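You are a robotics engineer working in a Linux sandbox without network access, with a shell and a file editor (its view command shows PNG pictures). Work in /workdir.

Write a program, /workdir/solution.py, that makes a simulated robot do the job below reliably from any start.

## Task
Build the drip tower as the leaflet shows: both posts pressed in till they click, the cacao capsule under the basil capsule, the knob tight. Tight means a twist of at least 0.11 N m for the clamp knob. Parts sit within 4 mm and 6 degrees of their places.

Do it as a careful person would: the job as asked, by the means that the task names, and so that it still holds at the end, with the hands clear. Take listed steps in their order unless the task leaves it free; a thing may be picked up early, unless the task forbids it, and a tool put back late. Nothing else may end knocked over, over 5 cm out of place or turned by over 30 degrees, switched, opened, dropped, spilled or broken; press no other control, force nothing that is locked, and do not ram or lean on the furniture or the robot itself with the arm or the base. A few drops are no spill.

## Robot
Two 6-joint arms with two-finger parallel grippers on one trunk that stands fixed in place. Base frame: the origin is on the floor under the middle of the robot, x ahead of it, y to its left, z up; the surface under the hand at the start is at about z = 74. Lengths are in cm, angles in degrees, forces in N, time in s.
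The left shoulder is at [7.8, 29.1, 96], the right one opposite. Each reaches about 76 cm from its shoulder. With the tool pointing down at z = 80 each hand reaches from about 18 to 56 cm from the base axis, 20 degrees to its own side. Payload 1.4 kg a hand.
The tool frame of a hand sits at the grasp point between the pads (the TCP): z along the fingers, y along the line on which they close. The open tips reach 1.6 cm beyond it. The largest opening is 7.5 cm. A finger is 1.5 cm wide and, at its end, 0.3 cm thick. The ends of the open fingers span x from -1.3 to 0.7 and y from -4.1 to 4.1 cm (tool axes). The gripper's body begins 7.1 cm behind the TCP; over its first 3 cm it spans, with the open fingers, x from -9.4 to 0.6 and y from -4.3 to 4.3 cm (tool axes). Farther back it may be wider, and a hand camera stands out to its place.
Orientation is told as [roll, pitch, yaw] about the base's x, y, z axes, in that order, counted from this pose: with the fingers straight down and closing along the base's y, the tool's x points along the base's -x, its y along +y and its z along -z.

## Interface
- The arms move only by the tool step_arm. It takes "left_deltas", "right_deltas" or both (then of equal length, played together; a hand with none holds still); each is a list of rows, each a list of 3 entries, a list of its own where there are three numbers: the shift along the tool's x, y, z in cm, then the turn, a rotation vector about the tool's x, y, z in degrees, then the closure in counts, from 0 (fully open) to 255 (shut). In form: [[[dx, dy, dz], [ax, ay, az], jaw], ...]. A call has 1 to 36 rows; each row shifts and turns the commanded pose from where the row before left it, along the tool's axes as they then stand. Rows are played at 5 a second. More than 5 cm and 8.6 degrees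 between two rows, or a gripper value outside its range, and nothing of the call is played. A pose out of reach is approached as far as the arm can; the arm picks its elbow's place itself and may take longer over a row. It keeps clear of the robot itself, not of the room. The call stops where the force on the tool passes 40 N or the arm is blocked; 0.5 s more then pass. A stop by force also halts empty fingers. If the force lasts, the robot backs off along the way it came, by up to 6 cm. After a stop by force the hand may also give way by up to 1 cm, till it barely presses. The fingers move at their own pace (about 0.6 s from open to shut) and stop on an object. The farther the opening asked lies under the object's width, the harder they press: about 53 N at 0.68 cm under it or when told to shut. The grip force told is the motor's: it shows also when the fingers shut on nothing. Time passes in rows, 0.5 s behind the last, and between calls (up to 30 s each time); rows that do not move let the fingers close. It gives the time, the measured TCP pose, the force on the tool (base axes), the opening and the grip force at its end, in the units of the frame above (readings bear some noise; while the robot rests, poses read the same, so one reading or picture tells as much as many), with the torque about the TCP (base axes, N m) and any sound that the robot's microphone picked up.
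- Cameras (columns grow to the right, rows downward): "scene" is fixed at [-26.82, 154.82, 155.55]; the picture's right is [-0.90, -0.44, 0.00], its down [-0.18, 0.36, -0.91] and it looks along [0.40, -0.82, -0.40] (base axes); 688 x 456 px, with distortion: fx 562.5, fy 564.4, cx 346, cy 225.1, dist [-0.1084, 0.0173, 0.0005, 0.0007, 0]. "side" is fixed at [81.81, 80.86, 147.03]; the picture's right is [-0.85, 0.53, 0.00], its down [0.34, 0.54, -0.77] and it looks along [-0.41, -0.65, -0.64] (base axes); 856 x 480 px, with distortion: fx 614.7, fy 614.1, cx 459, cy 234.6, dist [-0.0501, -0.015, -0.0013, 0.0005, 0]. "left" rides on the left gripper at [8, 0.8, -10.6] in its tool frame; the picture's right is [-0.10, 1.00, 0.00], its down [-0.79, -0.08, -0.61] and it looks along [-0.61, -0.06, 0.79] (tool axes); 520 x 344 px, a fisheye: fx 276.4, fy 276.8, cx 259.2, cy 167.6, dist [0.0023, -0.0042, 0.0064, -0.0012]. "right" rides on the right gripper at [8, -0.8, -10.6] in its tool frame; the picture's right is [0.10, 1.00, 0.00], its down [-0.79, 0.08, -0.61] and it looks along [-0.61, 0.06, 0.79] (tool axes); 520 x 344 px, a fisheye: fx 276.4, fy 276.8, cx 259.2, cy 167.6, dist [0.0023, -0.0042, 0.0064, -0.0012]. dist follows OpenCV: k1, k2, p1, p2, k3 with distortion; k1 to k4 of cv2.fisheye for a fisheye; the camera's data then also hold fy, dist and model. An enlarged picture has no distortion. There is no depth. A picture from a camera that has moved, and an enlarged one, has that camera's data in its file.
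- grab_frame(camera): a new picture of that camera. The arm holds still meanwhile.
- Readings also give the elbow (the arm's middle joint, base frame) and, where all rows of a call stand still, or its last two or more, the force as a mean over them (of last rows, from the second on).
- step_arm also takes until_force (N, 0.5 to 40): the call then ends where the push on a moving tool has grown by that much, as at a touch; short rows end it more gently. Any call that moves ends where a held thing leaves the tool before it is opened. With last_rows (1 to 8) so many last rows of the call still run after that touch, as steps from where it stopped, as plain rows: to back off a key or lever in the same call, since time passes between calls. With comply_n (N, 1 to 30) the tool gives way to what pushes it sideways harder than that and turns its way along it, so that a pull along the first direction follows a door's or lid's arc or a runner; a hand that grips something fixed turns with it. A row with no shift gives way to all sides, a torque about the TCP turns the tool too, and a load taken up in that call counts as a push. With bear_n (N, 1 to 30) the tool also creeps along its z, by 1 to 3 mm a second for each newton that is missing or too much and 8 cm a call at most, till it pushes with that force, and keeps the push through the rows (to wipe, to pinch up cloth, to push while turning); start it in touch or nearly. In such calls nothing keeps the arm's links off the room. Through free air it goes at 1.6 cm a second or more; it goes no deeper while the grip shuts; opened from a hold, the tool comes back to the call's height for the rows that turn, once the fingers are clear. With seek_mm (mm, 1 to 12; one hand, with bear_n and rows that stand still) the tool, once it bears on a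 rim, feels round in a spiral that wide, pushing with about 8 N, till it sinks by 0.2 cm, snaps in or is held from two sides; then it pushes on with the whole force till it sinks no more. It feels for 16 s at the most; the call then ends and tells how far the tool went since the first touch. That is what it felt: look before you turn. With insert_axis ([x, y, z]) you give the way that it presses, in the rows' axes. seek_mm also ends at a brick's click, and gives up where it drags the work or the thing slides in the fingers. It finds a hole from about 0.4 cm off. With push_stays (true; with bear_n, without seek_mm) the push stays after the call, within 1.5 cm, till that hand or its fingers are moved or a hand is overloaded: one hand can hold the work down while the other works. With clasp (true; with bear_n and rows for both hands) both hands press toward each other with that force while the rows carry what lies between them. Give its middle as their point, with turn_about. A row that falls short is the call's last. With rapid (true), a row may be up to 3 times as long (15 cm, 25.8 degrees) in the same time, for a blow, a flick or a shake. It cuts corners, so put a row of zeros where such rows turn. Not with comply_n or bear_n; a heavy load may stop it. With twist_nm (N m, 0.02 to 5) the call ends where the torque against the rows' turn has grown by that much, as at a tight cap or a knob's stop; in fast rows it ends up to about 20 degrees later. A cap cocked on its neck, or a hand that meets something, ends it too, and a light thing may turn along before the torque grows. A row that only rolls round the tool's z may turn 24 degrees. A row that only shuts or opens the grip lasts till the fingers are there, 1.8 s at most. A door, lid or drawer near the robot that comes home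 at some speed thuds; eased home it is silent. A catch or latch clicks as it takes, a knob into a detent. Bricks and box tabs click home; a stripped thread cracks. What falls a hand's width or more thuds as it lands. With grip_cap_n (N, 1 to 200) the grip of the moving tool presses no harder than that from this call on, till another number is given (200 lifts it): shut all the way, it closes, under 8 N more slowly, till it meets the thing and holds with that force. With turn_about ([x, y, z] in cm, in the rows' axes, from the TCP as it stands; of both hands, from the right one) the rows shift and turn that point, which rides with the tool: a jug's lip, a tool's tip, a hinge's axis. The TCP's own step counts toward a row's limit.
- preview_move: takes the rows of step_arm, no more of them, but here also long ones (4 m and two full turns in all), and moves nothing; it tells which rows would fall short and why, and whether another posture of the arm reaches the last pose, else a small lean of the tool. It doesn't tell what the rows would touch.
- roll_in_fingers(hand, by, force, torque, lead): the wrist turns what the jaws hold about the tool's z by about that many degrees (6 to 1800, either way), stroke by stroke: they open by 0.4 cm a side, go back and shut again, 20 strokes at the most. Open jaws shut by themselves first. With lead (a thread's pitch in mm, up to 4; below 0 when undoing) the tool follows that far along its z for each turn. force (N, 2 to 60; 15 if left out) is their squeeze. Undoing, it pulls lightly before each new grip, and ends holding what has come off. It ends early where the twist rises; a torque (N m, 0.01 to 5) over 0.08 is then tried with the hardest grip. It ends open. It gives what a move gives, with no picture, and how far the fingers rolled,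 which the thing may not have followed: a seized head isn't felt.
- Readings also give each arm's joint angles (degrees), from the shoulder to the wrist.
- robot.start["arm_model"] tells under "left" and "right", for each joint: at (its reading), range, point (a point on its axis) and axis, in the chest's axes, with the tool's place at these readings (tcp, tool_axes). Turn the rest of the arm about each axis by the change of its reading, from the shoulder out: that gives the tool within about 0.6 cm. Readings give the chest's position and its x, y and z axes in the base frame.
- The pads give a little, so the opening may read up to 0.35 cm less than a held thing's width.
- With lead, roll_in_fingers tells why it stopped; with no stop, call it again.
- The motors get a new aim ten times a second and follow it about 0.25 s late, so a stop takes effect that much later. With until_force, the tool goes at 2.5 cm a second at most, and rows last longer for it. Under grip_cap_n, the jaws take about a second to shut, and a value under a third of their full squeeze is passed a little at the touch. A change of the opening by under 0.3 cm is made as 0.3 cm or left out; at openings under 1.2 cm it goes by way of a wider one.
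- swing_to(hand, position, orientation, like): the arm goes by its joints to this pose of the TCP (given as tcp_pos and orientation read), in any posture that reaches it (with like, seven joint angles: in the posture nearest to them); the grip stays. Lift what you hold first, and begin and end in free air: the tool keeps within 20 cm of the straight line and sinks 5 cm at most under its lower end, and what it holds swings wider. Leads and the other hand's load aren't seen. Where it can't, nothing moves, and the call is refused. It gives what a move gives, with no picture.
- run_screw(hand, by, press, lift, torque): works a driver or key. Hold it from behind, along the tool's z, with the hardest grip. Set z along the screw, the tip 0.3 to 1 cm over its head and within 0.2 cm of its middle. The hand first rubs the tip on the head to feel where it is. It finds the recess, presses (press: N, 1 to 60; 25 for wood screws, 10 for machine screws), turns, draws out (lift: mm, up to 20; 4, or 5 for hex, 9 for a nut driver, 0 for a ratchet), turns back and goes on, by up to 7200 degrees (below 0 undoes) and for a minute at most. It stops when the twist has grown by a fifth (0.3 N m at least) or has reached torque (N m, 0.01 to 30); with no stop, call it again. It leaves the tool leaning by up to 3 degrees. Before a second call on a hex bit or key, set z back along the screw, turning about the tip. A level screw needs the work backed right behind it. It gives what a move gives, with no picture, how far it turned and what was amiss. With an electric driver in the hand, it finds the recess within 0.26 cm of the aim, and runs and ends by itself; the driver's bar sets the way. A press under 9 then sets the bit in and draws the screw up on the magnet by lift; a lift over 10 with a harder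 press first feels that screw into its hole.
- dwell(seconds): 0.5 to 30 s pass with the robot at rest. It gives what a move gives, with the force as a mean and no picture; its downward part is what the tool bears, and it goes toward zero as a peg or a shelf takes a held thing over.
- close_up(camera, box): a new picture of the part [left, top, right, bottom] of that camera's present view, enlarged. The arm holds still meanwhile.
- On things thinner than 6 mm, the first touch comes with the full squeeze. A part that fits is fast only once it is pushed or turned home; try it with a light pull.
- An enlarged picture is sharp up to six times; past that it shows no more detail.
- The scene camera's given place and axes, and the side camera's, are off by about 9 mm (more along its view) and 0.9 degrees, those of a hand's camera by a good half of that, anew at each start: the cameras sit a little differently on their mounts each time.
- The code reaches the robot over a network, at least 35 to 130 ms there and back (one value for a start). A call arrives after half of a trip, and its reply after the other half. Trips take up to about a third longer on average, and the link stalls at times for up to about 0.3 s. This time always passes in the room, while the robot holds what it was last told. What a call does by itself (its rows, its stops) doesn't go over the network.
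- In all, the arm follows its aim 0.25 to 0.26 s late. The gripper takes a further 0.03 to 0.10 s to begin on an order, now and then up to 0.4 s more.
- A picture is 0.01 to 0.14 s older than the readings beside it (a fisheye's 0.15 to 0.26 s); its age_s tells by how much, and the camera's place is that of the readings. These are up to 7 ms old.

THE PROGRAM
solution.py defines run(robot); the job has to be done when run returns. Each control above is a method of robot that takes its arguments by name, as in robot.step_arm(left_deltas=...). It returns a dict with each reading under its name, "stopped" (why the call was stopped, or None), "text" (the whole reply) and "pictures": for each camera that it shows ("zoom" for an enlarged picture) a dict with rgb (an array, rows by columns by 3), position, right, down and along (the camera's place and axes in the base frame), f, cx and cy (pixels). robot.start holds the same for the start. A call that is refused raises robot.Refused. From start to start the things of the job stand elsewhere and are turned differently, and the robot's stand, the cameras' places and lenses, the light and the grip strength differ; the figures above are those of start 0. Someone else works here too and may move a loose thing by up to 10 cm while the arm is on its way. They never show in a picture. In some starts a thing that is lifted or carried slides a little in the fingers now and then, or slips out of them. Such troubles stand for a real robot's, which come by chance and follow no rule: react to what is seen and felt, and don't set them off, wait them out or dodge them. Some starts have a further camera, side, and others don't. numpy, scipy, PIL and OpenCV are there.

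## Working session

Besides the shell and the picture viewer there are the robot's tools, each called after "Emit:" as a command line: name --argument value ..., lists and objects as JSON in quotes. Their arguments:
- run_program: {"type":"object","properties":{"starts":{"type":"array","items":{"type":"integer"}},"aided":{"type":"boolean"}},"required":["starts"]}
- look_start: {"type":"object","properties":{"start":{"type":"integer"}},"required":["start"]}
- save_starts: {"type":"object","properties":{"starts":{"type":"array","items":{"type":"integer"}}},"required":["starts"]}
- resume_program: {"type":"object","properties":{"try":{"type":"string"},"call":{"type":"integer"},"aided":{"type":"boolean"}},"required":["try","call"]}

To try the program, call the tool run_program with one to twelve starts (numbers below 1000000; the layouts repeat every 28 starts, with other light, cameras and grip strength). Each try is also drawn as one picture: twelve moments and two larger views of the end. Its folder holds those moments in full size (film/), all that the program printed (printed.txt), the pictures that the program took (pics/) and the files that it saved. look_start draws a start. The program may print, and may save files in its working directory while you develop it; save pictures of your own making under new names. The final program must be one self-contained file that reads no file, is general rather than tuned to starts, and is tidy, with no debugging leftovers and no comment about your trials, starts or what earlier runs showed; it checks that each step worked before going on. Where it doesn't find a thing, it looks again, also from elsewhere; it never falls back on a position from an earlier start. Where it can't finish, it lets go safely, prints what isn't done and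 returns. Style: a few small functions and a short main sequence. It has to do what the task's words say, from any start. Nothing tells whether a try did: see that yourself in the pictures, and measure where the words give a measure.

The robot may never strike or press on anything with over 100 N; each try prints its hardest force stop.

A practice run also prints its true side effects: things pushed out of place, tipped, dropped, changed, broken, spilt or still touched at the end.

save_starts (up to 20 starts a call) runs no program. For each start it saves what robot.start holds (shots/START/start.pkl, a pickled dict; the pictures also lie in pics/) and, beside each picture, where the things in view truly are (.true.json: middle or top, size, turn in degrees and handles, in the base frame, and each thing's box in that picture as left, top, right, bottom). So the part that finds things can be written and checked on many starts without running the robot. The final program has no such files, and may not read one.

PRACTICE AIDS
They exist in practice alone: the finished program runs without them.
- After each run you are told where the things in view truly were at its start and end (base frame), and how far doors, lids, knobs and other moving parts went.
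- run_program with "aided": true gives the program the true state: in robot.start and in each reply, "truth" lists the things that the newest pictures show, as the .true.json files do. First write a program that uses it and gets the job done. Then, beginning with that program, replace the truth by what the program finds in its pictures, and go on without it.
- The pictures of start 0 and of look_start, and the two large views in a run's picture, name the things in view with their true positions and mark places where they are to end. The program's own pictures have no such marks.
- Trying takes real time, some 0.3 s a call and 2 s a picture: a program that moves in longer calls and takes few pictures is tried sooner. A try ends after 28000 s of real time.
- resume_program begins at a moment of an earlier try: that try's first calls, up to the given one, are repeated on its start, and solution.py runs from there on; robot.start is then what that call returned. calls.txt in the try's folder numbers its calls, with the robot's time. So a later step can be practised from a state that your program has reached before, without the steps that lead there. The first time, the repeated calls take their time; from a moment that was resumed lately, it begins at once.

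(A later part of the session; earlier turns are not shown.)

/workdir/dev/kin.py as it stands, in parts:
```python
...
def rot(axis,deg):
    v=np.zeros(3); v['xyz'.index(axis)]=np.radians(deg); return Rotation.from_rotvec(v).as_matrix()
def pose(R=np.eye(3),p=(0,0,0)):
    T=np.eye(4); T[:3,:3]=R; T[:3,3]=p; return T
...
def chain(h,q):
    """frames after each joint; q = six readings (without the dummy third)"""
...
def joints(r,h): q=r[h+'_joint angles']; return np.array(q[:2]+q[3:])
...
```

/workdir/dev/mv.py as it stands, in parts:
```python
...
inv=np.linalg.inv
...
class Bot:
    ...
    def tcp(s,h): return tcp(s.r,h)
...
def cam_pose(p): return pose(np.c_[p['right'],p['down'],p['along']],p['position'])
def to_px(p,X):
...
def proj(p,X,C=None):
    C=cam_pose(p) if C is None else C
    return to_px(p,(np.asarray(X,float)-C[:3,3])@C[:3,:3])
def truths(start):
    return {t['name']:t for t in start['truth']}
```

View /workdir/tmp/a.png

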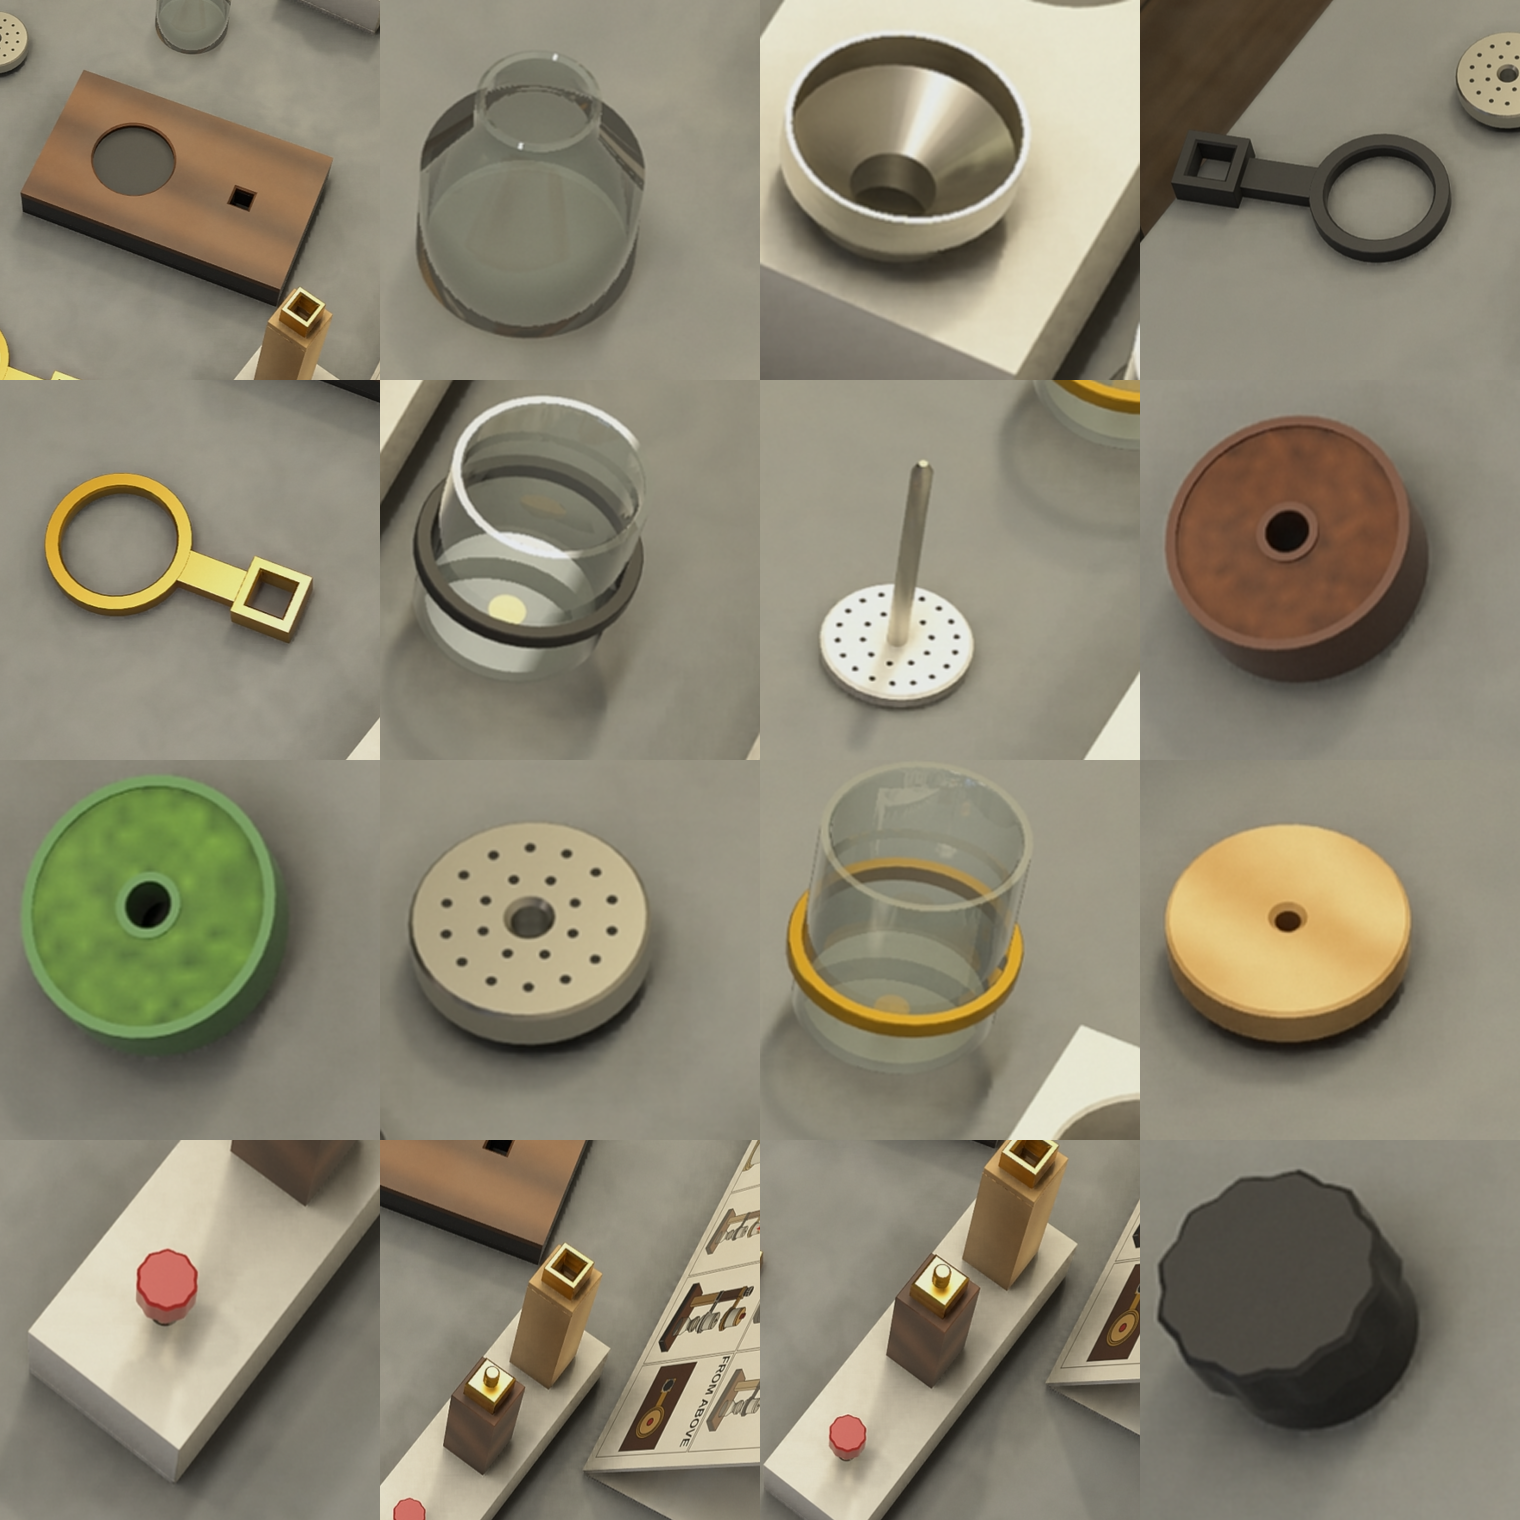

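```bash
cd /workdir; cat > dev/geo.py <<'EOF'
from mv import *
from scipy.spatial import ConvexHull
def apply(T,X): return X@T[:3,:3].T+T[:3,3]
def twist(d): return pose(Rotation.from_rotvec(d[3:]).as_matrix(),d[:3])
class Shape:
    def __init__(s): s.P=np.zeros((0,3)); s.D=np.zeros((0,3)); s.walls=[]; s.solids=[]
    def add(s,P,D): s.P=np.vstack([s.P,P]); s.D=np.vstack([s.D,D]); return s
    def line(s,a,b,n=None):
        a,b=np.array(a,float),np.array(b,float); L=np.linalg.norm(b-a); n=n or 8
        return s.add(a+np.outer(np.linspace(.12,.88,n),b-a),np.tile((b-a)/L,(n,1)))
    def circle(s,r,z,x=0,n=36):
        a=np.arange(n)*2*np.pi/n; c,d=np.cos(a),np.sin(a)
        return s.add(np.c_[x+r*c,r*d,z+0*a],np.c_[-d,c,0*a])
    def corners(s,w,d,z,x=0): return np.array([[x+i*w/2,j*d/2,z] for i,j in((1,1),(-1,1),(-1,-1),(1,-1))])
    def rect(s,w,d,z,x=0,n=8):
        c=s.corners(w,d,z,x)
        for i in range(4): s.line(c[i],c[i-1],n)
        return s
    def solid(s,V,bore=0,x=0):
        E=ConvexHull(V).equations; E=E[np.unique(E.round(3),axis=0,return_index=True)[1]]
        c=V.mean(0); s.solids.append((E,bore,x,c,np.linalg.norm(V-c,axis=1).max())); return s
    def block(s,w,d,z0,z1,x=0,n=8,foot=True,bore=0):
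        a,b=s.corners(w,d,z0,x),s.corners(w,d,z1,x)
        for i in range(4): s.line(a[i],b[i],max(3,n//2))
        if foot: s.rect(w,d,z0,x,n)
        return s.rect(w,d,z1,x,n).solid(np.vstack([a,b]),bore,x)
    def drum(s,r,z0,z1,x=0,bore=0,r1=None,ends=(1,1)):
        r1=r if r1 is None else r1; a=np.arange(20)*np.pi/10
        if ends[0]: s.circle(r,z0,x)
        if ends[1]: s.circle(r1,z1,x)
        s.walls.append((x,r,z0,r1,z1))
        return s.solid(np.vstack([np.c_[x+q*np.cos(a),q*np.sin(a),z+0*a] for q,z in((r,z0),(r1,z1))]),bore,x)
    def edges(s,eye):
        P,D=[s.P],[s.D]
        for x,r0,z0,r1,z1 in s.walls:
            e=eye-[x,0,0]; k=(r0+(r1-r0)*(e[2]-z0)/(z1-z0))/np.hypot(e[0],e[1])
            for sg in(1,-1):
                a=np.arctan2(e[1],e[0])+sg*np.arccos(np.clip(k,-1,1)); u=np.array([np.cos(a),np.sin(a),0])
                A,B=u*r0+[x,0,z0],u*r1+[x,0,z1]; n=6
                P.append(A+np.outer(np.linspace(.15,.85,n),B-A)); D.append(np.tile((B-A)/np.linalg.norm(B-A),(n,1)))
        return np.vstack(P),np.vstack(D)
def blocked(X,eye,shape,T,grow):
    Ti=inv(T); X=apply(Ti,X); e=apply(Ti,eye); V=e-X; out=np.zeros(len(X),bool); L2=(V*V).sum(1)
    for E,bore,x,c,rad in shape.solids:
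        u=np.clip(((c-X)*V).sum(1)/L2,0,1); i=np.flatnonzero(np.linalg.norm(X+u[:,None]*V-c,axis=1)<rad+abs(grow))
        if not len(i): continue
        d=X[i]@E[:,:3].T+E[:,3]-grow; k=V[i]@E[:,:3].T; k[np.abs(k)<1e-9]=1e-9; t=-d/k
        t0=np.maximum(np.where(k<0,t,0).max(1),0); t1=np.minimum(np.where(k>0,t,1).min(1),1); hit=t0<t1
        if bore:
            r=[np.hypot(X[i,0]+t*V[i,0]-x,X[i,1]+t*V[i,1]) for t in(t0,t1)]; hit&=np.maximum(*r)>bore-grow
        out[i]|=hit
    return out
def field(p,sig=1.):
    I=cv2.GaussianBlur(p['rgb'].astype(np.float32),(0,0),sig)
    gx,gy=cv2.Sobel(I,-1,1,0,scale=1/8),cv2.Sobel(I,-1,0,1,scale=1/8)
    xx,xy,yy=(gx*gx).sum(2),(gx*gy).sum(2),(gy*gy).sum(2); n=xx+yy+(1.5+I.mean(2)*.03)**2
    return np.dstack([(xx-yy)/n,2*xy/n])
def visible(p,C,shape,T,others):
    eye=C[:3,3]; P,D=shape.edges(apply(inv(T),eye)); X=apply(T,P); Xc=apply(inv(C),X)
    u=to_px(p,Xc); v=to_px(p,Xc+.01*D@(C[:3,:3].T@T[:3,:3]).T)-u; L=np.linalg.norm(v,axis=1)+1e-9
    H,W=p['rgb'].shape[:2]; i=np.flatnonzero((Xc[:,2]>2)&(u[:,0]>3)&(u[:,0]<W-4)&(u[:,1]>3)&(u[:,1]<H-4)&(L>.002*p['f']/np.linalg.norm(Xc,axis=1)))
    if len(i): i=i[~blocked(X[i],eye,shape,T,-.03)]
    for S,U,g in others:
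        if len(i): i=i[~blocked(X[i],eye,S,U,g)]
    return i,P[i],u[i],np.c_[-v[i,1],v[i,0]]/L[i,None]
def shift_scores(F,u,n,R,step=1):
    s=np.arange(-R,R+1,step); H,W=F.shape[:2]; k=np.round(u).astype(int)
    G=np.pad(F,((R,R),(R,R),(0,0))); w=np.c_[n[:,0]**2-n[:,1]**2,2*n[:,0]*n[:,1]]; out=0
    for (x,y),c in zip(k,w): out=out+G[y:y+2*R+1:step,x:x+2*R+1:step]@c
    return s,out/len(u)
def peaks(p,u,n,R):
    if 'smooth' not in p: p['smooth']=cv2.GaussianBlur(p['rgb'].astype(np.float32),(0,0),.7)
    s=np.arange(-R-2,R+3); t=np.c_[n[:,1],-n[:,0]]; prof=0
    for k in(-1.5,0,1.5):
        m=((u+k*t)[:,None]+s[:,None]*n[:,None]).astype(np.float32)
        prof=prof+cv2.remap(p['smooth'],m[...,0],m[...,1],cv2.INTER_LINEAR,borderMode=cv2.BORDER_REPLICATE)/3
    g=np.linalg.norm(prof[:,2:]-prof[:,:-2],axis=2)/2; a,b,c=g[:,:-2],g[:,1:-1],g[:,2:]
    top=(b>a)&(b>=c); off=s[2:-2]+np.where(top,.5*(a-c)/np.minimum(a-2*b+c,-1e-6),0)
    k=b/(2+.04*prof[:,2:-2].mean(2)); return off,top*k*k/(1+k*k)*(k>.5)
def pull(off,w,at,sig):
    d=off-at[:,None]; W=w*np.exp(-.5*(d/sig)**2); S=W.sum(1); return (W*d).sum(1)/(S+1e-9),S/(S+.15)
def grads(p,C,X,n):
    Xc=apply(inv(C),X); u=to_px(p,Xc); g=np.stack([((to_px(p,Xc+1e-3*e)-u)*n).sum(1)*1e3 for e in np.eye(3)],1)
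    return u,g@C[:3,:3].T
def wrench(T,X,g): return np.c_[g@T[:3,:3],np.cross(X-T[:3,3],g)@T[:3,:3]]
def draw(p,us,k=1,col=(255,0,255)):
    im=cv2.resize(p['rgb'][:,:,::-1],None,fx=k,fy=k,interpolation=cv2.INTER_CUBIC)
    for u in us:
        for x,y in u: cv2.circle(im,(int((x*k+(k-1)/2)*16),int((y*k+(k-1)/2)*16)),14,col,-1,cv2.LINE_AA,4)
    return im
EOF
cat > dev/parts0.py <<'EOF'
from geo import *
DIM=dict(bw=20,bd=11.6,bh=3,wood=2.4,rx=3.6,rr=3.1,sx=-4.7,sw=1.7,
 cr=2.0,ch=2.15,cb=.33, lr=2.9,lh=1.55,l0=.6,lb=.45, pr=2.65,ph=1.55,p0=.6,pb=.55,
 aw=3.2,ah=1.6,ai=2.3,ar=3.5,ari=2.8,Ar=3.8,Ari=3.1,at=1.0,ad=8.5,an=1.8,
 gr=2.55,gh=6.9,gf=3.0,g0=2.6,g1=3.1, Gr=2.85,Gh=7.4,Gf=3.3,G0=2.7,G1=3.2,
 fr=2.9,f1=3.2,fn=1.58,f2=5.4,fh=6.5, ur=2.5,uh=3.1,u1=2.2, tr=2.2,th=.3,ts=.28,tH=7.1,
 kr=1.55,kh=2.6,k0=1.3,kb=1.4, pw=2.8,P0=2.2,P1=13.6,Pt=2.0,PH=15.2,Ph=1.5, S0=2.2,S1=10.4,SH=11.9,Ss=.4,ST=13.1, nr=.87,n0=6.4,nh=8.0)
def shapes(d):
    class D: pass
    o=D(); o.__dict__.update(d); d=o; S={}
    S['tower base']=Shape().block(d.bw,d.bd,0,d.bh,n=20,foot=False).rect(d.bw,d.bd,d.wood,n=20).circle(d.rr,d.bh,d.rx).rect(d.sw,d.sw,d.bh,d.sx,4)
    for n in('cacao capsule','basil capsule'): S[n]=Shape().drum(d.cr,0,d.ch).circle(d.cb,d.ch,n=12)
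    S['reservoir lid']=Shape().drum(d.lr,d.l0,d.lh).circle(d.lb,d.lh,n=12)
    S['drip spreader']=Shape().drum(d.pr,d.p0,d.ph).circle(d.pb,d.ph,n=12)
    for n,r,ri,x0 in(('small ring arm',d.ar,d.ari,-5.2),('large ring arm',d.Ar,d.Ari,-5.35)):
        s=Shape().block(d.aw,d.aw,0,d.ah,x0,5).rect(d.ai,d.ai,d.ah,x0,4).drum(r,0,d.at,x0+d.ad,ri).circle(ri,d.at,x0+d.ad).circle(ri,0,x0+d.ad)
        for y in(-1,1):
            for z in(0,d.at): s.line((x0+1.6,y*d.an/2,z),(x0+d.ad-r,y*d.an/2,z))
        S[n]=s.solid(np.vstack([s.corners(3.8,d.an,z,x0+3.4) for z in(0,d.at)]))
    S['infusion glass']=Shape().drum(d.gr,d.g1,d.gh,ends=(0,1)).drum(d.gf,d.g0,d.g1).drum(d.gr,0.3,d.g0,ends=(0,0))
    S['rum reservoir']=Shape().drum(d.Gr,d.G1,d.Gh,ends=(0,1)).drum(d.Gf,d.G0,d.G1).drum(d.Gr,0.5,d.G0,ends=(0,0))
    S['small flask']=Shape().drum(d.fr,0,d.f1,ends=(1,0)).drum(d.fr,d.f1,d.f2,r1=d.fn,ends=(0,0)).drum(d.fn,d.f2,d.fh,ends=(0,1))
    S['drip funnel']=Shape().drum(d.ur,d.u1,d.uh)
    S['stem filter']=Shape().drum(d.tr,0,d.th,ends=(0,1)).drum(d.ts,d.th,d.tH,ends=(0,0))
    S['clamp knob']=Shape().drum(d.kr,d.k0,d.kh,ends=(0,1)).drum(d.kb,0,d.k0,ends=(1,0))
    S['long post']=Shape().block(d.pw,d.pw,d.P0,d.P1).block(d.Pt,d.Pt,d.P1,d.PH,n=5).rect(d.Ph,d.Ph,d.PH,n=4)
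    S['short post']=Shape().block(d.pw,d.pw,d.S0,d.S1).block(d.Pt,d.Pt,d.S1,d.SH,n=5).drum(d.Ss,d.SH,d.ST,ends=(0,0))
    S['valve needle']=Shape().drum(d.nr,d.n0,d.nh)
    return S
def true_pose(t): return pose(rot('z',t['yaw']),(*t['centre'][:2],t['foot_top_z'][0]))
def gripper(w=7.5):
    s=Shape()
    for y in(1,-1):
        a=w/2*y
        s.solid(np.array([[.7,a,1.7],[-1.3,a,1.7],[.7,a+.4*y,1.7],[-1.3,a+.4*y,1.7],[.7,a,-7.1],[-6,a,-7.1],[.7,a+3.4*y,-6],[-6,a+3*y,-7.1]]))
    return s.solid(np.vstack([s.corners(10.4,13,z,-4.4) for z in(-6.3,-13)]))
EOF
cat > dev/t1.py <<'EOF'
from parts0 import *
import sys
R=sys.argv[1]; L=pickle.load(open(R+'/log.pkl','rb')); st=pickle.load(open(R+'/start.pkl','rb')); TR=truths(st); S=shapes(DIM)
B={n:true_pose(t) for n,t in TR.items()}
def fit(pics,C0,occ,coarse=True):
    C=C0.copy()
    def vis(p,C): 
        out=[]
        for n in B:
            i,P,u,nn=visible(p,C,S[n],B[n],occ(C)+[(S[m],B[m],.05) for m in B if m!=n and np.linalg.norm(B[m][:3,3]-B[n][:3,3])<20])
            if len(i): out.append((apply(B[n],P),u,nn))
        return [np.vstack(a) for a in zip(*out)]
    for it in range(2):
        p=pics[0]; X,u,n=vis(p,C); s,sc=shift_scores(cv2.GaussianBlur(field(p),(0,0),1.5),u,n,36 if it==0 else 10,2); j,i=np.unravel_index(sc.argmax(),sc.shape)
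        Xc=apply(inv(C),X); J=np.stack([(to_px(p,Xc-np.cross(e*1e-4,Xc))-u).ravel()*1e4 for e in np.eye(3)],1)
        w=np.linalg.lstsq(J[:,:2],np.tile([s[i],s[j]],len(u)),rcond=None)[0]; C=C@twist(np.r_[0,0,0,w,0])
    for sig,use in((5,1),(3,1),(2,1),(1.2,1),(2,3),(1,3)):
        M=[]
        for p in pics[:use]:
            v=vis(p,C)
            if v: M.append((p,*v,*peaks(p,v[1],v[2],int(3*sig)+1)))
        for it in range(5):
            H=np.diag([1/1.5**2]*3+[1/.08**2]*3)*10; D=inv(C0)@C; b=-H@np.r_[D[:3,3],Rotation.from_matrix(D[:3,:3]).as_rotvec()]; cs=[]
            for p,X,u0,n,off,w in M:
                u,g=grads(p,C,X,n); r,c=pull(off,w,((u-u0)*n).sum(1),sig); J=-wrench(C,X,g); H=H+(J.T*c)@J/sig**2; b+=J.T@(c*r)/sig**2; cs.append(c)
            C=C@twist(np.linalg.solve(H,b))
    return C,np.concatenate(cs).mean(),[m[2] for m in M]
if __name__=='__main__':
    G=gripper(); out=[]; ims=[]
    for i in range(0,132,3):
        l=L[i]; h=l['cam']; pics=[x['pic'] for x in L[i:i+3]]; C0=cam_pose(pics[0]); K=inv(C0)@tcp(l['read'],h)
        C,q,us=fit(pics,C0,lambda C:[(G,C@K,.5)]); D=inv(C0)@C
        out.append((h,joints(l['read'],h),C0,C,q,i)); print(h,joints(l['read'],h),(C[:3,3]-C0[:3,3]).round(2),np.degrees(C0[:3,:3]@Rotation.from_matrix(D[:3,:3]).as_rotvec()).round(1),round(q,2))
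        if i in(3,30,90) and len(us)==3: ims.append(np.hstack([draw(p,[u]) for p,u in zip(pics[1:],us[1:])]))
    for cam in('side','scene'):
        pics=[x['pic'] for x in L if x['cam']==cam]; C0=cam_pose(pics[0]); C,q,us=fit(pics[:3],C0,lambda C:[]); out.append((cam,None,C0,C,q,None)); print(cam,(C[:3,3]-C0[:3,3]).round(2),q)
    pickle.dump(out,open(R+'/cams.pkl','wb')); cv2.imwrite('/workdir/tmp/a.png',np.hstack(ims[:2]))
EOF
cd dev; (python3 t1.py ../runs/007_start4 > ../tmp/t4.txt &) ; time python3 t1.py ../runs/007_start0
```

```text
left [  6.2   8.8  90.8  68.3  85.5 -30. ] [-2.05 -0.36  0.32] [-1.5 -3.9  4.4] 0.75
left [ -7.5 -11.4 112.5  58.3  70.9 -48. ] [-2.11  0.08  0.54] [-1.2 -3.2  3.9] 0.74
left [ 16.2 -11.6 114.8  53.7  82.7 -28.7] [-2.18 -0.28  0.36] [-2.8 -3.1  4.1] 0.74
left [24.4 20.9 81.6 72.1 93.6 30.7] [ 1.78  1.93 -0.04] [-5.1 -1.9 -0.9] 0.31
left [  5.8  -7.4 110.7  61.8  92.4  16.9] [ 0.9  -0.12  2.14] [-0.9 -2.3  1.6] 0.38
left [ 39.9  -1.6  94.5  79.1 102.1  64.3] [ 0.39  1.61 -0.34] [-5.2 -4.2 -2. ] 0.3
left [ 57.1  15.6  92.7  67.5 114.4  74.7] [-0.33 -0.17 -1.2 ] [-3.1 -3.  -2. ] 0.28
left [ 34.8   8.1 109.6  41.7 105.9  24.3] [ 1.43 -0.79  1.36] [-3.4 -0.2 -0.2] 0.37
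left [24.1 19.4 74.5 83.8 91.3 25.5] [ 0.23 -0.94  0.28] [-2.  -2.7  2.3] 0.43
left [19.9 19.  92.5 64.4 94.1 33.5] [0.8  0.01 0.18] [-2.7 -3.7 -0.1] 0.33
left [ 29.8   2.6  94.9  68.4 103.1  50.8] [ 0.7  -0.57  0.9 ] [-2.7 -2.8 -0.2] 0.31
left [-13.9  18.9  74.2  82.   60.6 -69.3] [-1.87  0.65  0.75] [ 0.1 -2.2  3.8] 0.75
left [ 40.   -5.   90.7  83.7 110.8  59.8] [-0.04 -2.07  0.92] [ 0.5 -0.5  1.3] 0.3
left [ 10.8  -6.9 126.3  37.9  95.4  -2.6] [-1.6  -1.06  2.27] [-0.  -4.3  2.7] 0.45
left [ -1.  -23.8 114.   75.9  78.7 -51.9] [-2.17  0.1   0.49] [-1.1 -3.8  4.2] 0.72
left [  1.   -4.2 110.8  55.7  73.4 -37.6] [-2.    0.02  0.51] [-1.4 -3.1  4.1] 0.73
left [ 10.1  12.4 113.3  32.4  84.  -18.2] [-1.9  -0.4   0.39] [-2.3 -3.2  4.1] 0.71
left [27.2 14.3 95.4 68.3 96.4 72.6] [ 0.56  0.31 -0.35] [-0.  -6.5 -5.1] 0.25
left [ 10.9  21.2  74.3  66.9  85.4 -28.7] [-2.26 -0.46  0.25] [-2.2 -3.7  4.1] 0.76
left [13.7  6.8 91.7 63.3 86.8  2.6] [-1.77 -0.89  0.41] [-2.4 -3.4  4.2] 0.74
left [-19.  -11.2 103.1  65.9  74.7 -26.9] [-1.72 -0.29  0.54] [-0.5 -3.6  3.9] 0.71
left [ 28.3  24.4  75.7  77.6  78.7 109.4] [-0.51 -1.33  1.47] [-0.5 -2.8  4.2] 0.7
right [ -2.2 -24.  105.4  80.4  69.5 -56.2] [-1.04 -0.4   0.28] [-0.7 -2.3 -1.5] 0.78
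right [ 64.7  10.8  89.   65.5 116.9  49.6] [-1.34  0.7  -0.2 ] [ 1.5 -1.5 -1.2] 0.73
right [46.1 25.3 63.4 73.9 99.8 23.7] [-1.16  0.55 -0.06] [ 0.7 -1.7 -1.2] 0.73
right [ -2.1   3.1 106.9  55.   61.9 -73.6] [-0.83 -0.51  0.38] [-0.7 -2.1 -1.3] 0.76
right [38.1 22.4 91.  42.4 86.7  0.1] [-1.02  0.07  0.03] [ 0.4 -1.8 -1.4] 0.75
right [ 47.6  22.5  64.9  70.3 108.9  28. ] [-1.26  0.56 -0.27] [ 1.1 -2.  -1.3] 0.73
right [ 56.2  25.8  53.9  83.2 103.4  37.8] [-1.22  0.68 -0.07] [ 1.  -1.5 -1.3] 0.74
right [ 29.5  -2.4 108.   50.6  87.3  -6. ] [-0.98  0.05  0.14] [ 0.3 -2.  -1.2] 0.77
right [ 46.6   4.5  88.4  69.8 104.3  53.3] [-1.19  0.74 -0.04] [ 1.  -1.9 -1.3] 0.75
right [ 29.4 -14.7  98.6  76.9  88.9   8.1] [-1.19  0.25 -0.04] [ 0.4 -2.3 -1.2] 0.75
right [ 35.5  28.2  60.5  66.5  83.1 -10.6] [-0.93  0.    0.04] [ 0.3 -1.8 -1.4] 0.75
right [ 20.4  29.4  58.   76.7  80.7 -33.5] [-0.92 -0.09  0.21] [-0.1 -2.2 -1.2] 0.79
right [  5.3  11.5  91.2  70.7  63.6 -78.3] [-0.61 -0.59  0.37] [-0.6 -2.3 -1.1] 0.75
right [  4.6   2.7  95.1  59.3  69.6 -50.3] [-0.9  -0.35  0.21] [-0.3 -2.1 -1.3] 0.78
right [ 49.3   5.7 101.8  54.9 106.6  52.7] [-1.12  0.69 -0.06] [ 1.1 -1.7 -1.3] 0.74
right [44.6 17.3 60.7 81.7 92.5  0.2] [-1.12  0.27  0.03] [ 0.7 -1.8 -1.1] 0.77
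right [41.4  5.1 79.6 79.1 86.5 -4.2] [-1.07  0.16  0.01] [ 0.5 -2.  -1.1] 0.77
right [ 27.8  28.9  67.7  57.8  75.7 -22.9] [-0.87 -0.07  0.09] [ 0.2 -1.8 -1.2] 0.74
right [ 37.6  -7.5 102.5  64.1  85.8 -11.5] [-1.05  0.05  0.05] [ 0.5 -2.1 -1.3] 0.77
right [ 38.6  10.4 110.3  32.   92.6  -7.9] [-1.02 -0.   -0.01] [ 0.8 -1.9 -1.3] 0.76
right [ 48.2  20.4  99.7  32.7 105.5  16.9] [-1.06  0.26 -0.12] [ 1.1 -1.6 -1.3] 0.71
right [ 26.5  19.2  69.1  70.   82.3 -18.5] [-0.92 -0.04  0.13] [ 0.1 -2.  -1.3] 0.77
side [ 0.18 -0.29 -0.06] 0.7599886598951094
scene [ 0.86 -0.44 -0.9 ] 0.6811556409607238
real	0m9.823s
user	0m8.982s
sys	0m0.745s
```

View /workdir/tmp/a.png

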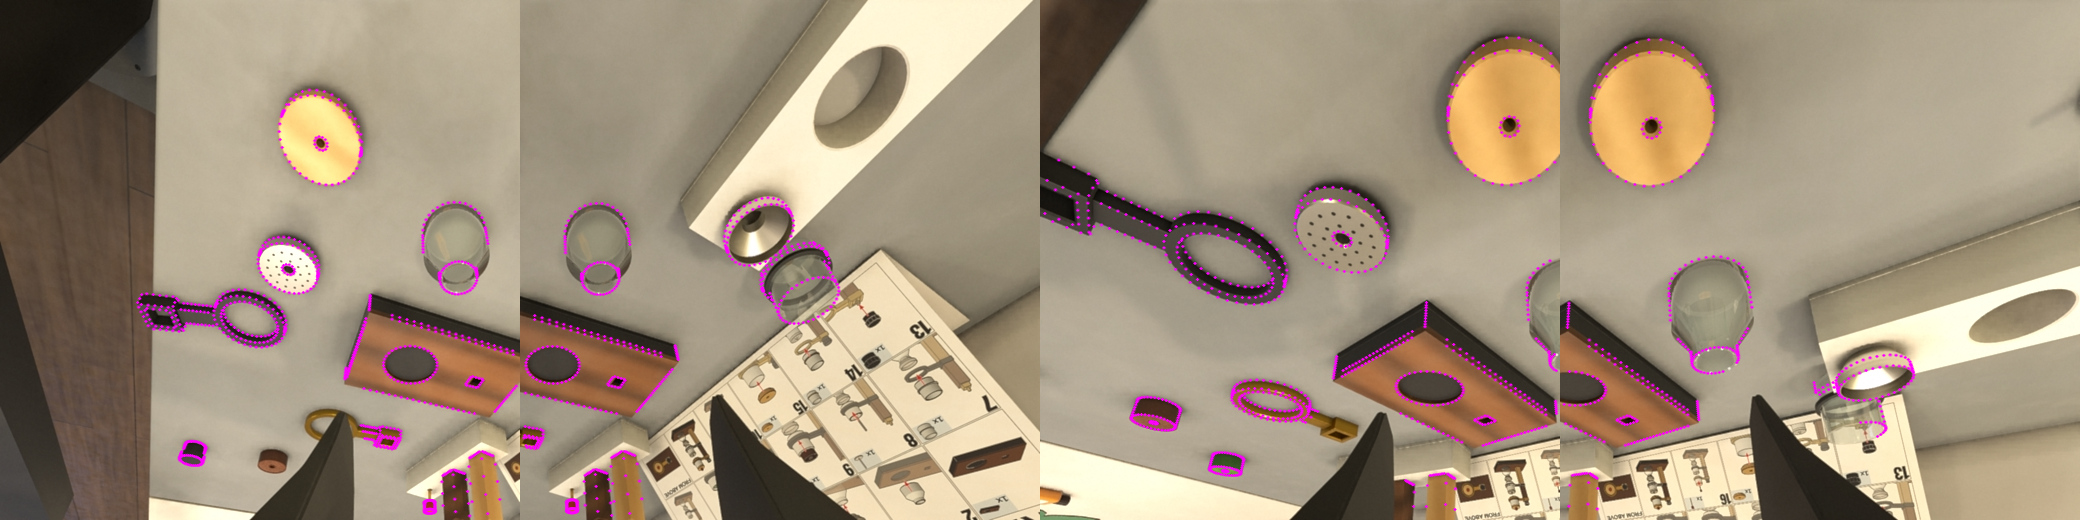

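```bash
cd /workdir/dev; python3 t1.py ../runs/007_start15 > ../tmp/t15.txt; cat > armmodel.py <<'EOF'
from geo import *
from scipy.optimize import least_squares
AX=lambda h:[np.array(a,float) for a in([0,0,-SIDE[h]],[0,1,0],[0,1,0],[0,1,0],[-SIDE[h],0,0],[0,0,-SIDE[h]])]
def levers(h,q):
    F=chain(h,q); c=apply(F[5],np.array([0,0,7.]))
    return np.array([-np.cross(T[:3,:3]@a,c-T[:3,3])[2] for T,a in zip(F,AX(h))])
def model(h,C0,Kc,x,mode):
    q=ik(h,C0@inv(Kc)); dq=x[:6]+x[6:12]*levers(h,q)/30*('s' in mode)
    T=fk(h,q+dq)@Kc@twist(np.r_[x[12:15],np.radians(x[15:18])])
    if 'b' in mode: T=pose(p=(6,30*SIDE[h],92))@twist(np.r_[x[18:21],np.radians(x[21:24])])@pose(p=(-6,-30*SIDE[h],-92))@T
    return T
def err(A,B): return np.r_[A[:3,3]-B[:3,3],np.degrees(Rotation.from_matrix(A[:3,:3]@B[:3,:3].T).as_rotvec())]
def calib(h,data,Kc,mode):
    sg=np.array([3]*6+[2]*6+[.5]*3+[.6]*3+[.5]*3+[1]*3)
    f=lambda x:np.concatenate([err(model(h,C0,Kc,x,mode),C)/[.08,.08,.08,.15,.15,.15] for C0,C in data]+[x/sg])
    x=least_squares(f,np.zeros(24),loss='soft_l1').x; E=np.array([err(model(h,C0,Kc,x,mode),C) for C0,C in data]); return x,E
def mount(st,h): return inv(tcp(st,h))@cam_pose(st['pictures'][h])
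def ortho(T):
    T=T.copy(); T[:3,:3]=Rotation.from_matrix(T[:3,:3]).as_matrix(); return T
if __name__=='__main__':
  np.set_printoptions(precision=2,suppress=True,linewidth=170)
  for s in(0,4,15):
    R=f'../runs/007_start{s}'; out=pickle.load(open(R+'/cams.pkl','rb')); st=pickle.load(open(R+'/start.pkl','rb'))
    for h in SIDE:
        data=[(ortho(o[2]),ortho(o[3])) for o in out if o[0]==h and o[4]>.66]; Kc=ortho(mount(st,h))
        for mode in('','s','sb'):
            x,E=calib(h,data,Kc,mode); print(s,h,len(data),mode.ljust(2),'rms',1.5*np.median(np.abs(E),0),'off',x[:6],'sag',x[7:11],'mount',x[12:18],x[18:] if 'b' in mode else '')
EOF
python3 armmodel.py
```

```text
0 left 11    rms [0.11 0.27 0.45 0.17 0.17 0.08] off [ 0.36 -2.25  1.71 -3.32  0.52  4.67] sag [-0. -0. -0. -0.] mount [-0.43 -0.32 -1.66 -0.6   0.06  0.05] 
0 left 11 s  rms [0.11 0.24 0.3  0.09 0.18 0.07] off [ 0.44 -3.98  3.85 -3.59  0.49  4.76] sag [ 1.49 -2.16  3.04  2.79] mount [-0.33 -0.32 -1.58 -0.58 -0.03 -0.04] 
0 left 11 sb rms [0.05 0.1  0.08 0.09 0.1  0.1 ] off [ 0.22 -0.58 -0.86 -3.64 -0.11  4.6 ] sag [0.5  0.55 1.71 2.7 ] mount [-0.01 -0.35 -0.8  -0.42  0.16 -0.01] [-1.78  0.25  0.44  0.32 -0.22 -0.02]
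0 right 22    rms [0.17 0.1  0.13 0.08 0.17 0.1 ] off [ 0.63 -1.    1.19 -2.16  0.73  1.46] sag [-0.  0. -0.  0.] mount [ 0.32 -0.25 -0.91  0.18 -0.59 -0.45] 
0 right 22 s  rms [0.16 0.09 0.1  0.07 0.16 0.1 ] off [ 0.64 -2.18  2.24 -2.24  0.78  1.48] sag [ 0.97 -0.98  0.6   0.57] mount [ 0.31 -0.2  -0.91  0.1  -0.55 -0.42] 
0 right 22 sb rms [0.04 0.04 0.04 0.05 0.06 0.1 ] off [-0.09 -0.58  0.59 -2.26  0.43  0.93] sag [ 0.54 -0.04  0.14  0.52] mount [-0.05 -0.04 -0.71  0.27 -0.27 -0.12] [-0.8   0.19 -0.06 -0.09 -0.64 -0.01]
4 left 22    rms [0.07 0.06 0.16 0.17 0.1  0.08] off [-0.87  0.16  0.56  0.05 -1.7   0.82] sag [ 0. -0.  0. -0.] mount [-0.23 -0.11 -0.22 -0.71  0.08  0.1 ] 
4 left 22 s  rms [0.07 0.06 0.15 0.16 0.09 0.1 ] off [-0.87  0.17  0.43  0.02 -1.72  0.81] sag [-0.02  0.17 -0.32 -1.11] mount [-0.23 -0.1  -0.24 -0.63  0.08  0.1 ] 
4 left 22 sb rms [0.05 0.04 0.03 0.05 0.03 0.11] off [-0.63  0.63  0.49 -0.07 -2.22  1.16] sag [ 0.22  0.33 -0.24  0.69] mount [-0.3  -0.13 -0.2  -0.34 -0.    0.04] [ 0.3   0.32 -0.03  0.22 -1.28  0.07]
4 right 21    rms [0.12 0.16 0.18 0.1  0.14 0.11] off [-1.33  0.74 -0.52  2.77 -1.79  1.49] sag [-0. -0.  0.  0.] mount [-0.09  0.64  1.11 -0.03 -0.06  0.05] 
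4 right 21 s  rms [0.1  0.15 0.13 0.11 0.06 0.1 ] off [-1.33  0.18 -4.1   3.17 -1.76  1.5 ] sag [ 0.54  3.58 -1.68  1.49] mount [-0.08  0.63  1.15 -0.13 -0.04  0.06] 
4 right 21 sb rms [0.05 0.07 0.06 0.08 0.08 0.08] off [-0.63 -0.78  0.67  2.91 -2.2   2.32] sag [ 0.54 -0.41  0.98  2.24] mount [ 0.22  0.38  0.69 -0.21 -0.07 -0.04] [ 1.25 -0.39 -0.11 -0.52 -0.28 -0.07]
15 left 22    rms [0.12 0.27 0.2  0.18 0.16 0.11] off [ 1.07 -1.46  1.79 -3.    2.09  0.82] sag [-0.  0. -0.  0.] mount [ 0.01 -0.02 -0.7   0.08  0.33  0.18] 
15 left 22 s  rms [0.09 0.26 0.16 0.2  0.11 0.1 ] off [ 1.1  -2.48  3.15 -3.1   2.12  0.85] sag [ 0.85 -1.4   0.93  0.44] mount [ 0.03 -0.   -0.68  0.04  0.31  0.16] 
15 left 22 sb rms [0.04 0.06 0.05 0.06 0.06 0.1 ] off [ 0.27  0.06  0.56 -3.06  1.87  0.18] sag [ 0.39 -0.01  0.06  1.51] mount [ 0.38  0.28 -0.42  0.27  0.02 -0.12] [-0.99 -0.32 -0.09 -0.06 -0.94 -0.03]
15 right 12    rms [0.14 0.14 0.26 0.08 0.22 0.07] off [ 1.45  0.75  0.13  1.98  4.91 -2.27] sag [-0.  0.  0. -0.] mount [-0.34  0.23  0.5   0.65 -0.6  -0.37] 
15 right 12 s  rms [0.16 0.16 0.15 0.04 0.16 0.04] off [ 1.36  0.45 -4.42  2.37  4.98 -2.3 ] sag [ 0.19  4.84 -4.15 -2.6 ] mount [-0.32  0.24  0.53  0.79 -0.47 -0.31] 
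15 right 12 sb rms [0.04 0.04 0.05 0.06 0.06 0.09] off [ 1.16 -0.1   0.13  2.28  4.63 -2.19] sag [0.64 0.37 0.96 0.9 ] mount [-0.16 -0.56  0.1   0.59 -0.25 -0.22] [ 1.03  0.66  0.03 -0.25 -0.94  0.12]
```

```bash
cd /workdir/dev; cat > t2.py <<'EOF'
from parts0 import *
R='../runs/007_start4'; L=pickle.load(open(R+'/log.pkl','rb')); st=pickle.load(open(R+'/start.pkl','rb')); TR=truths(st); out=pickle.load(open(R+'/cams.pkl','rb'))
def plane(p,C,T,xr,yr,k):
    x,y=np.meshgrid(np.arange(*xr,1/k),np.arange(yr[1],yr[0],-1/k)); X=apply(T,np.dstack([x,y,0*x])); u=proj(p,X,C).astype(np.float32)
    im=cv2.remap(p['rgb'][:,:,::-1],u[...,0],u[...,1],cv2.INTER_CUBIC)
    for v in range(int(np.ceil(xr[0])),int(xr[1])+1):
        c=int((v-xr[0])*k); cv2.line(im,(c,0),(c,6),(0,255,255)); 
        if v%(2 if k>15 else 10)==0: cv2.putText(im,str(v),(c-5,18),0,.35,(0,255,255))
    for v in range(int(np.ceil(yr[0])),int(yr[1])+1):
        c=int((yr[1]-v)*k); cv2.line(im,(0,c),(6,c),(0,255,255))
        if v%(2 if k>15 else 10)==0: cv2.putText(im,str(v),(8,c+3),0,.35,(0,255,255))
    return im
if __name__=='__main__':
    C=[o[3] for o in out if o[0]=='side'][0]; P={l['tag']:l['pic'] for l in L if l['cam']=='side'}
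    A=true_pose(TR['drip funnel']); A[2,3]=78.6; Bp=true_pose(TR['short post']); Bp[2,3]=78.6
    a=plane(P['full'],C,A,(-26,8),(-7,7),22); b=plane(P['long post'],C,Bp,(-14,20),(-7,7),22)
    c=plane(P['full'],C,pose(p=(0,0,74)),(10,110),(-62,92),4)
    cv2.imwrite('../tmp/a.png',np.hstack([np.vstack([a,b]),c]))
EOF
python3 t2.py
```

```text
(no output)
```

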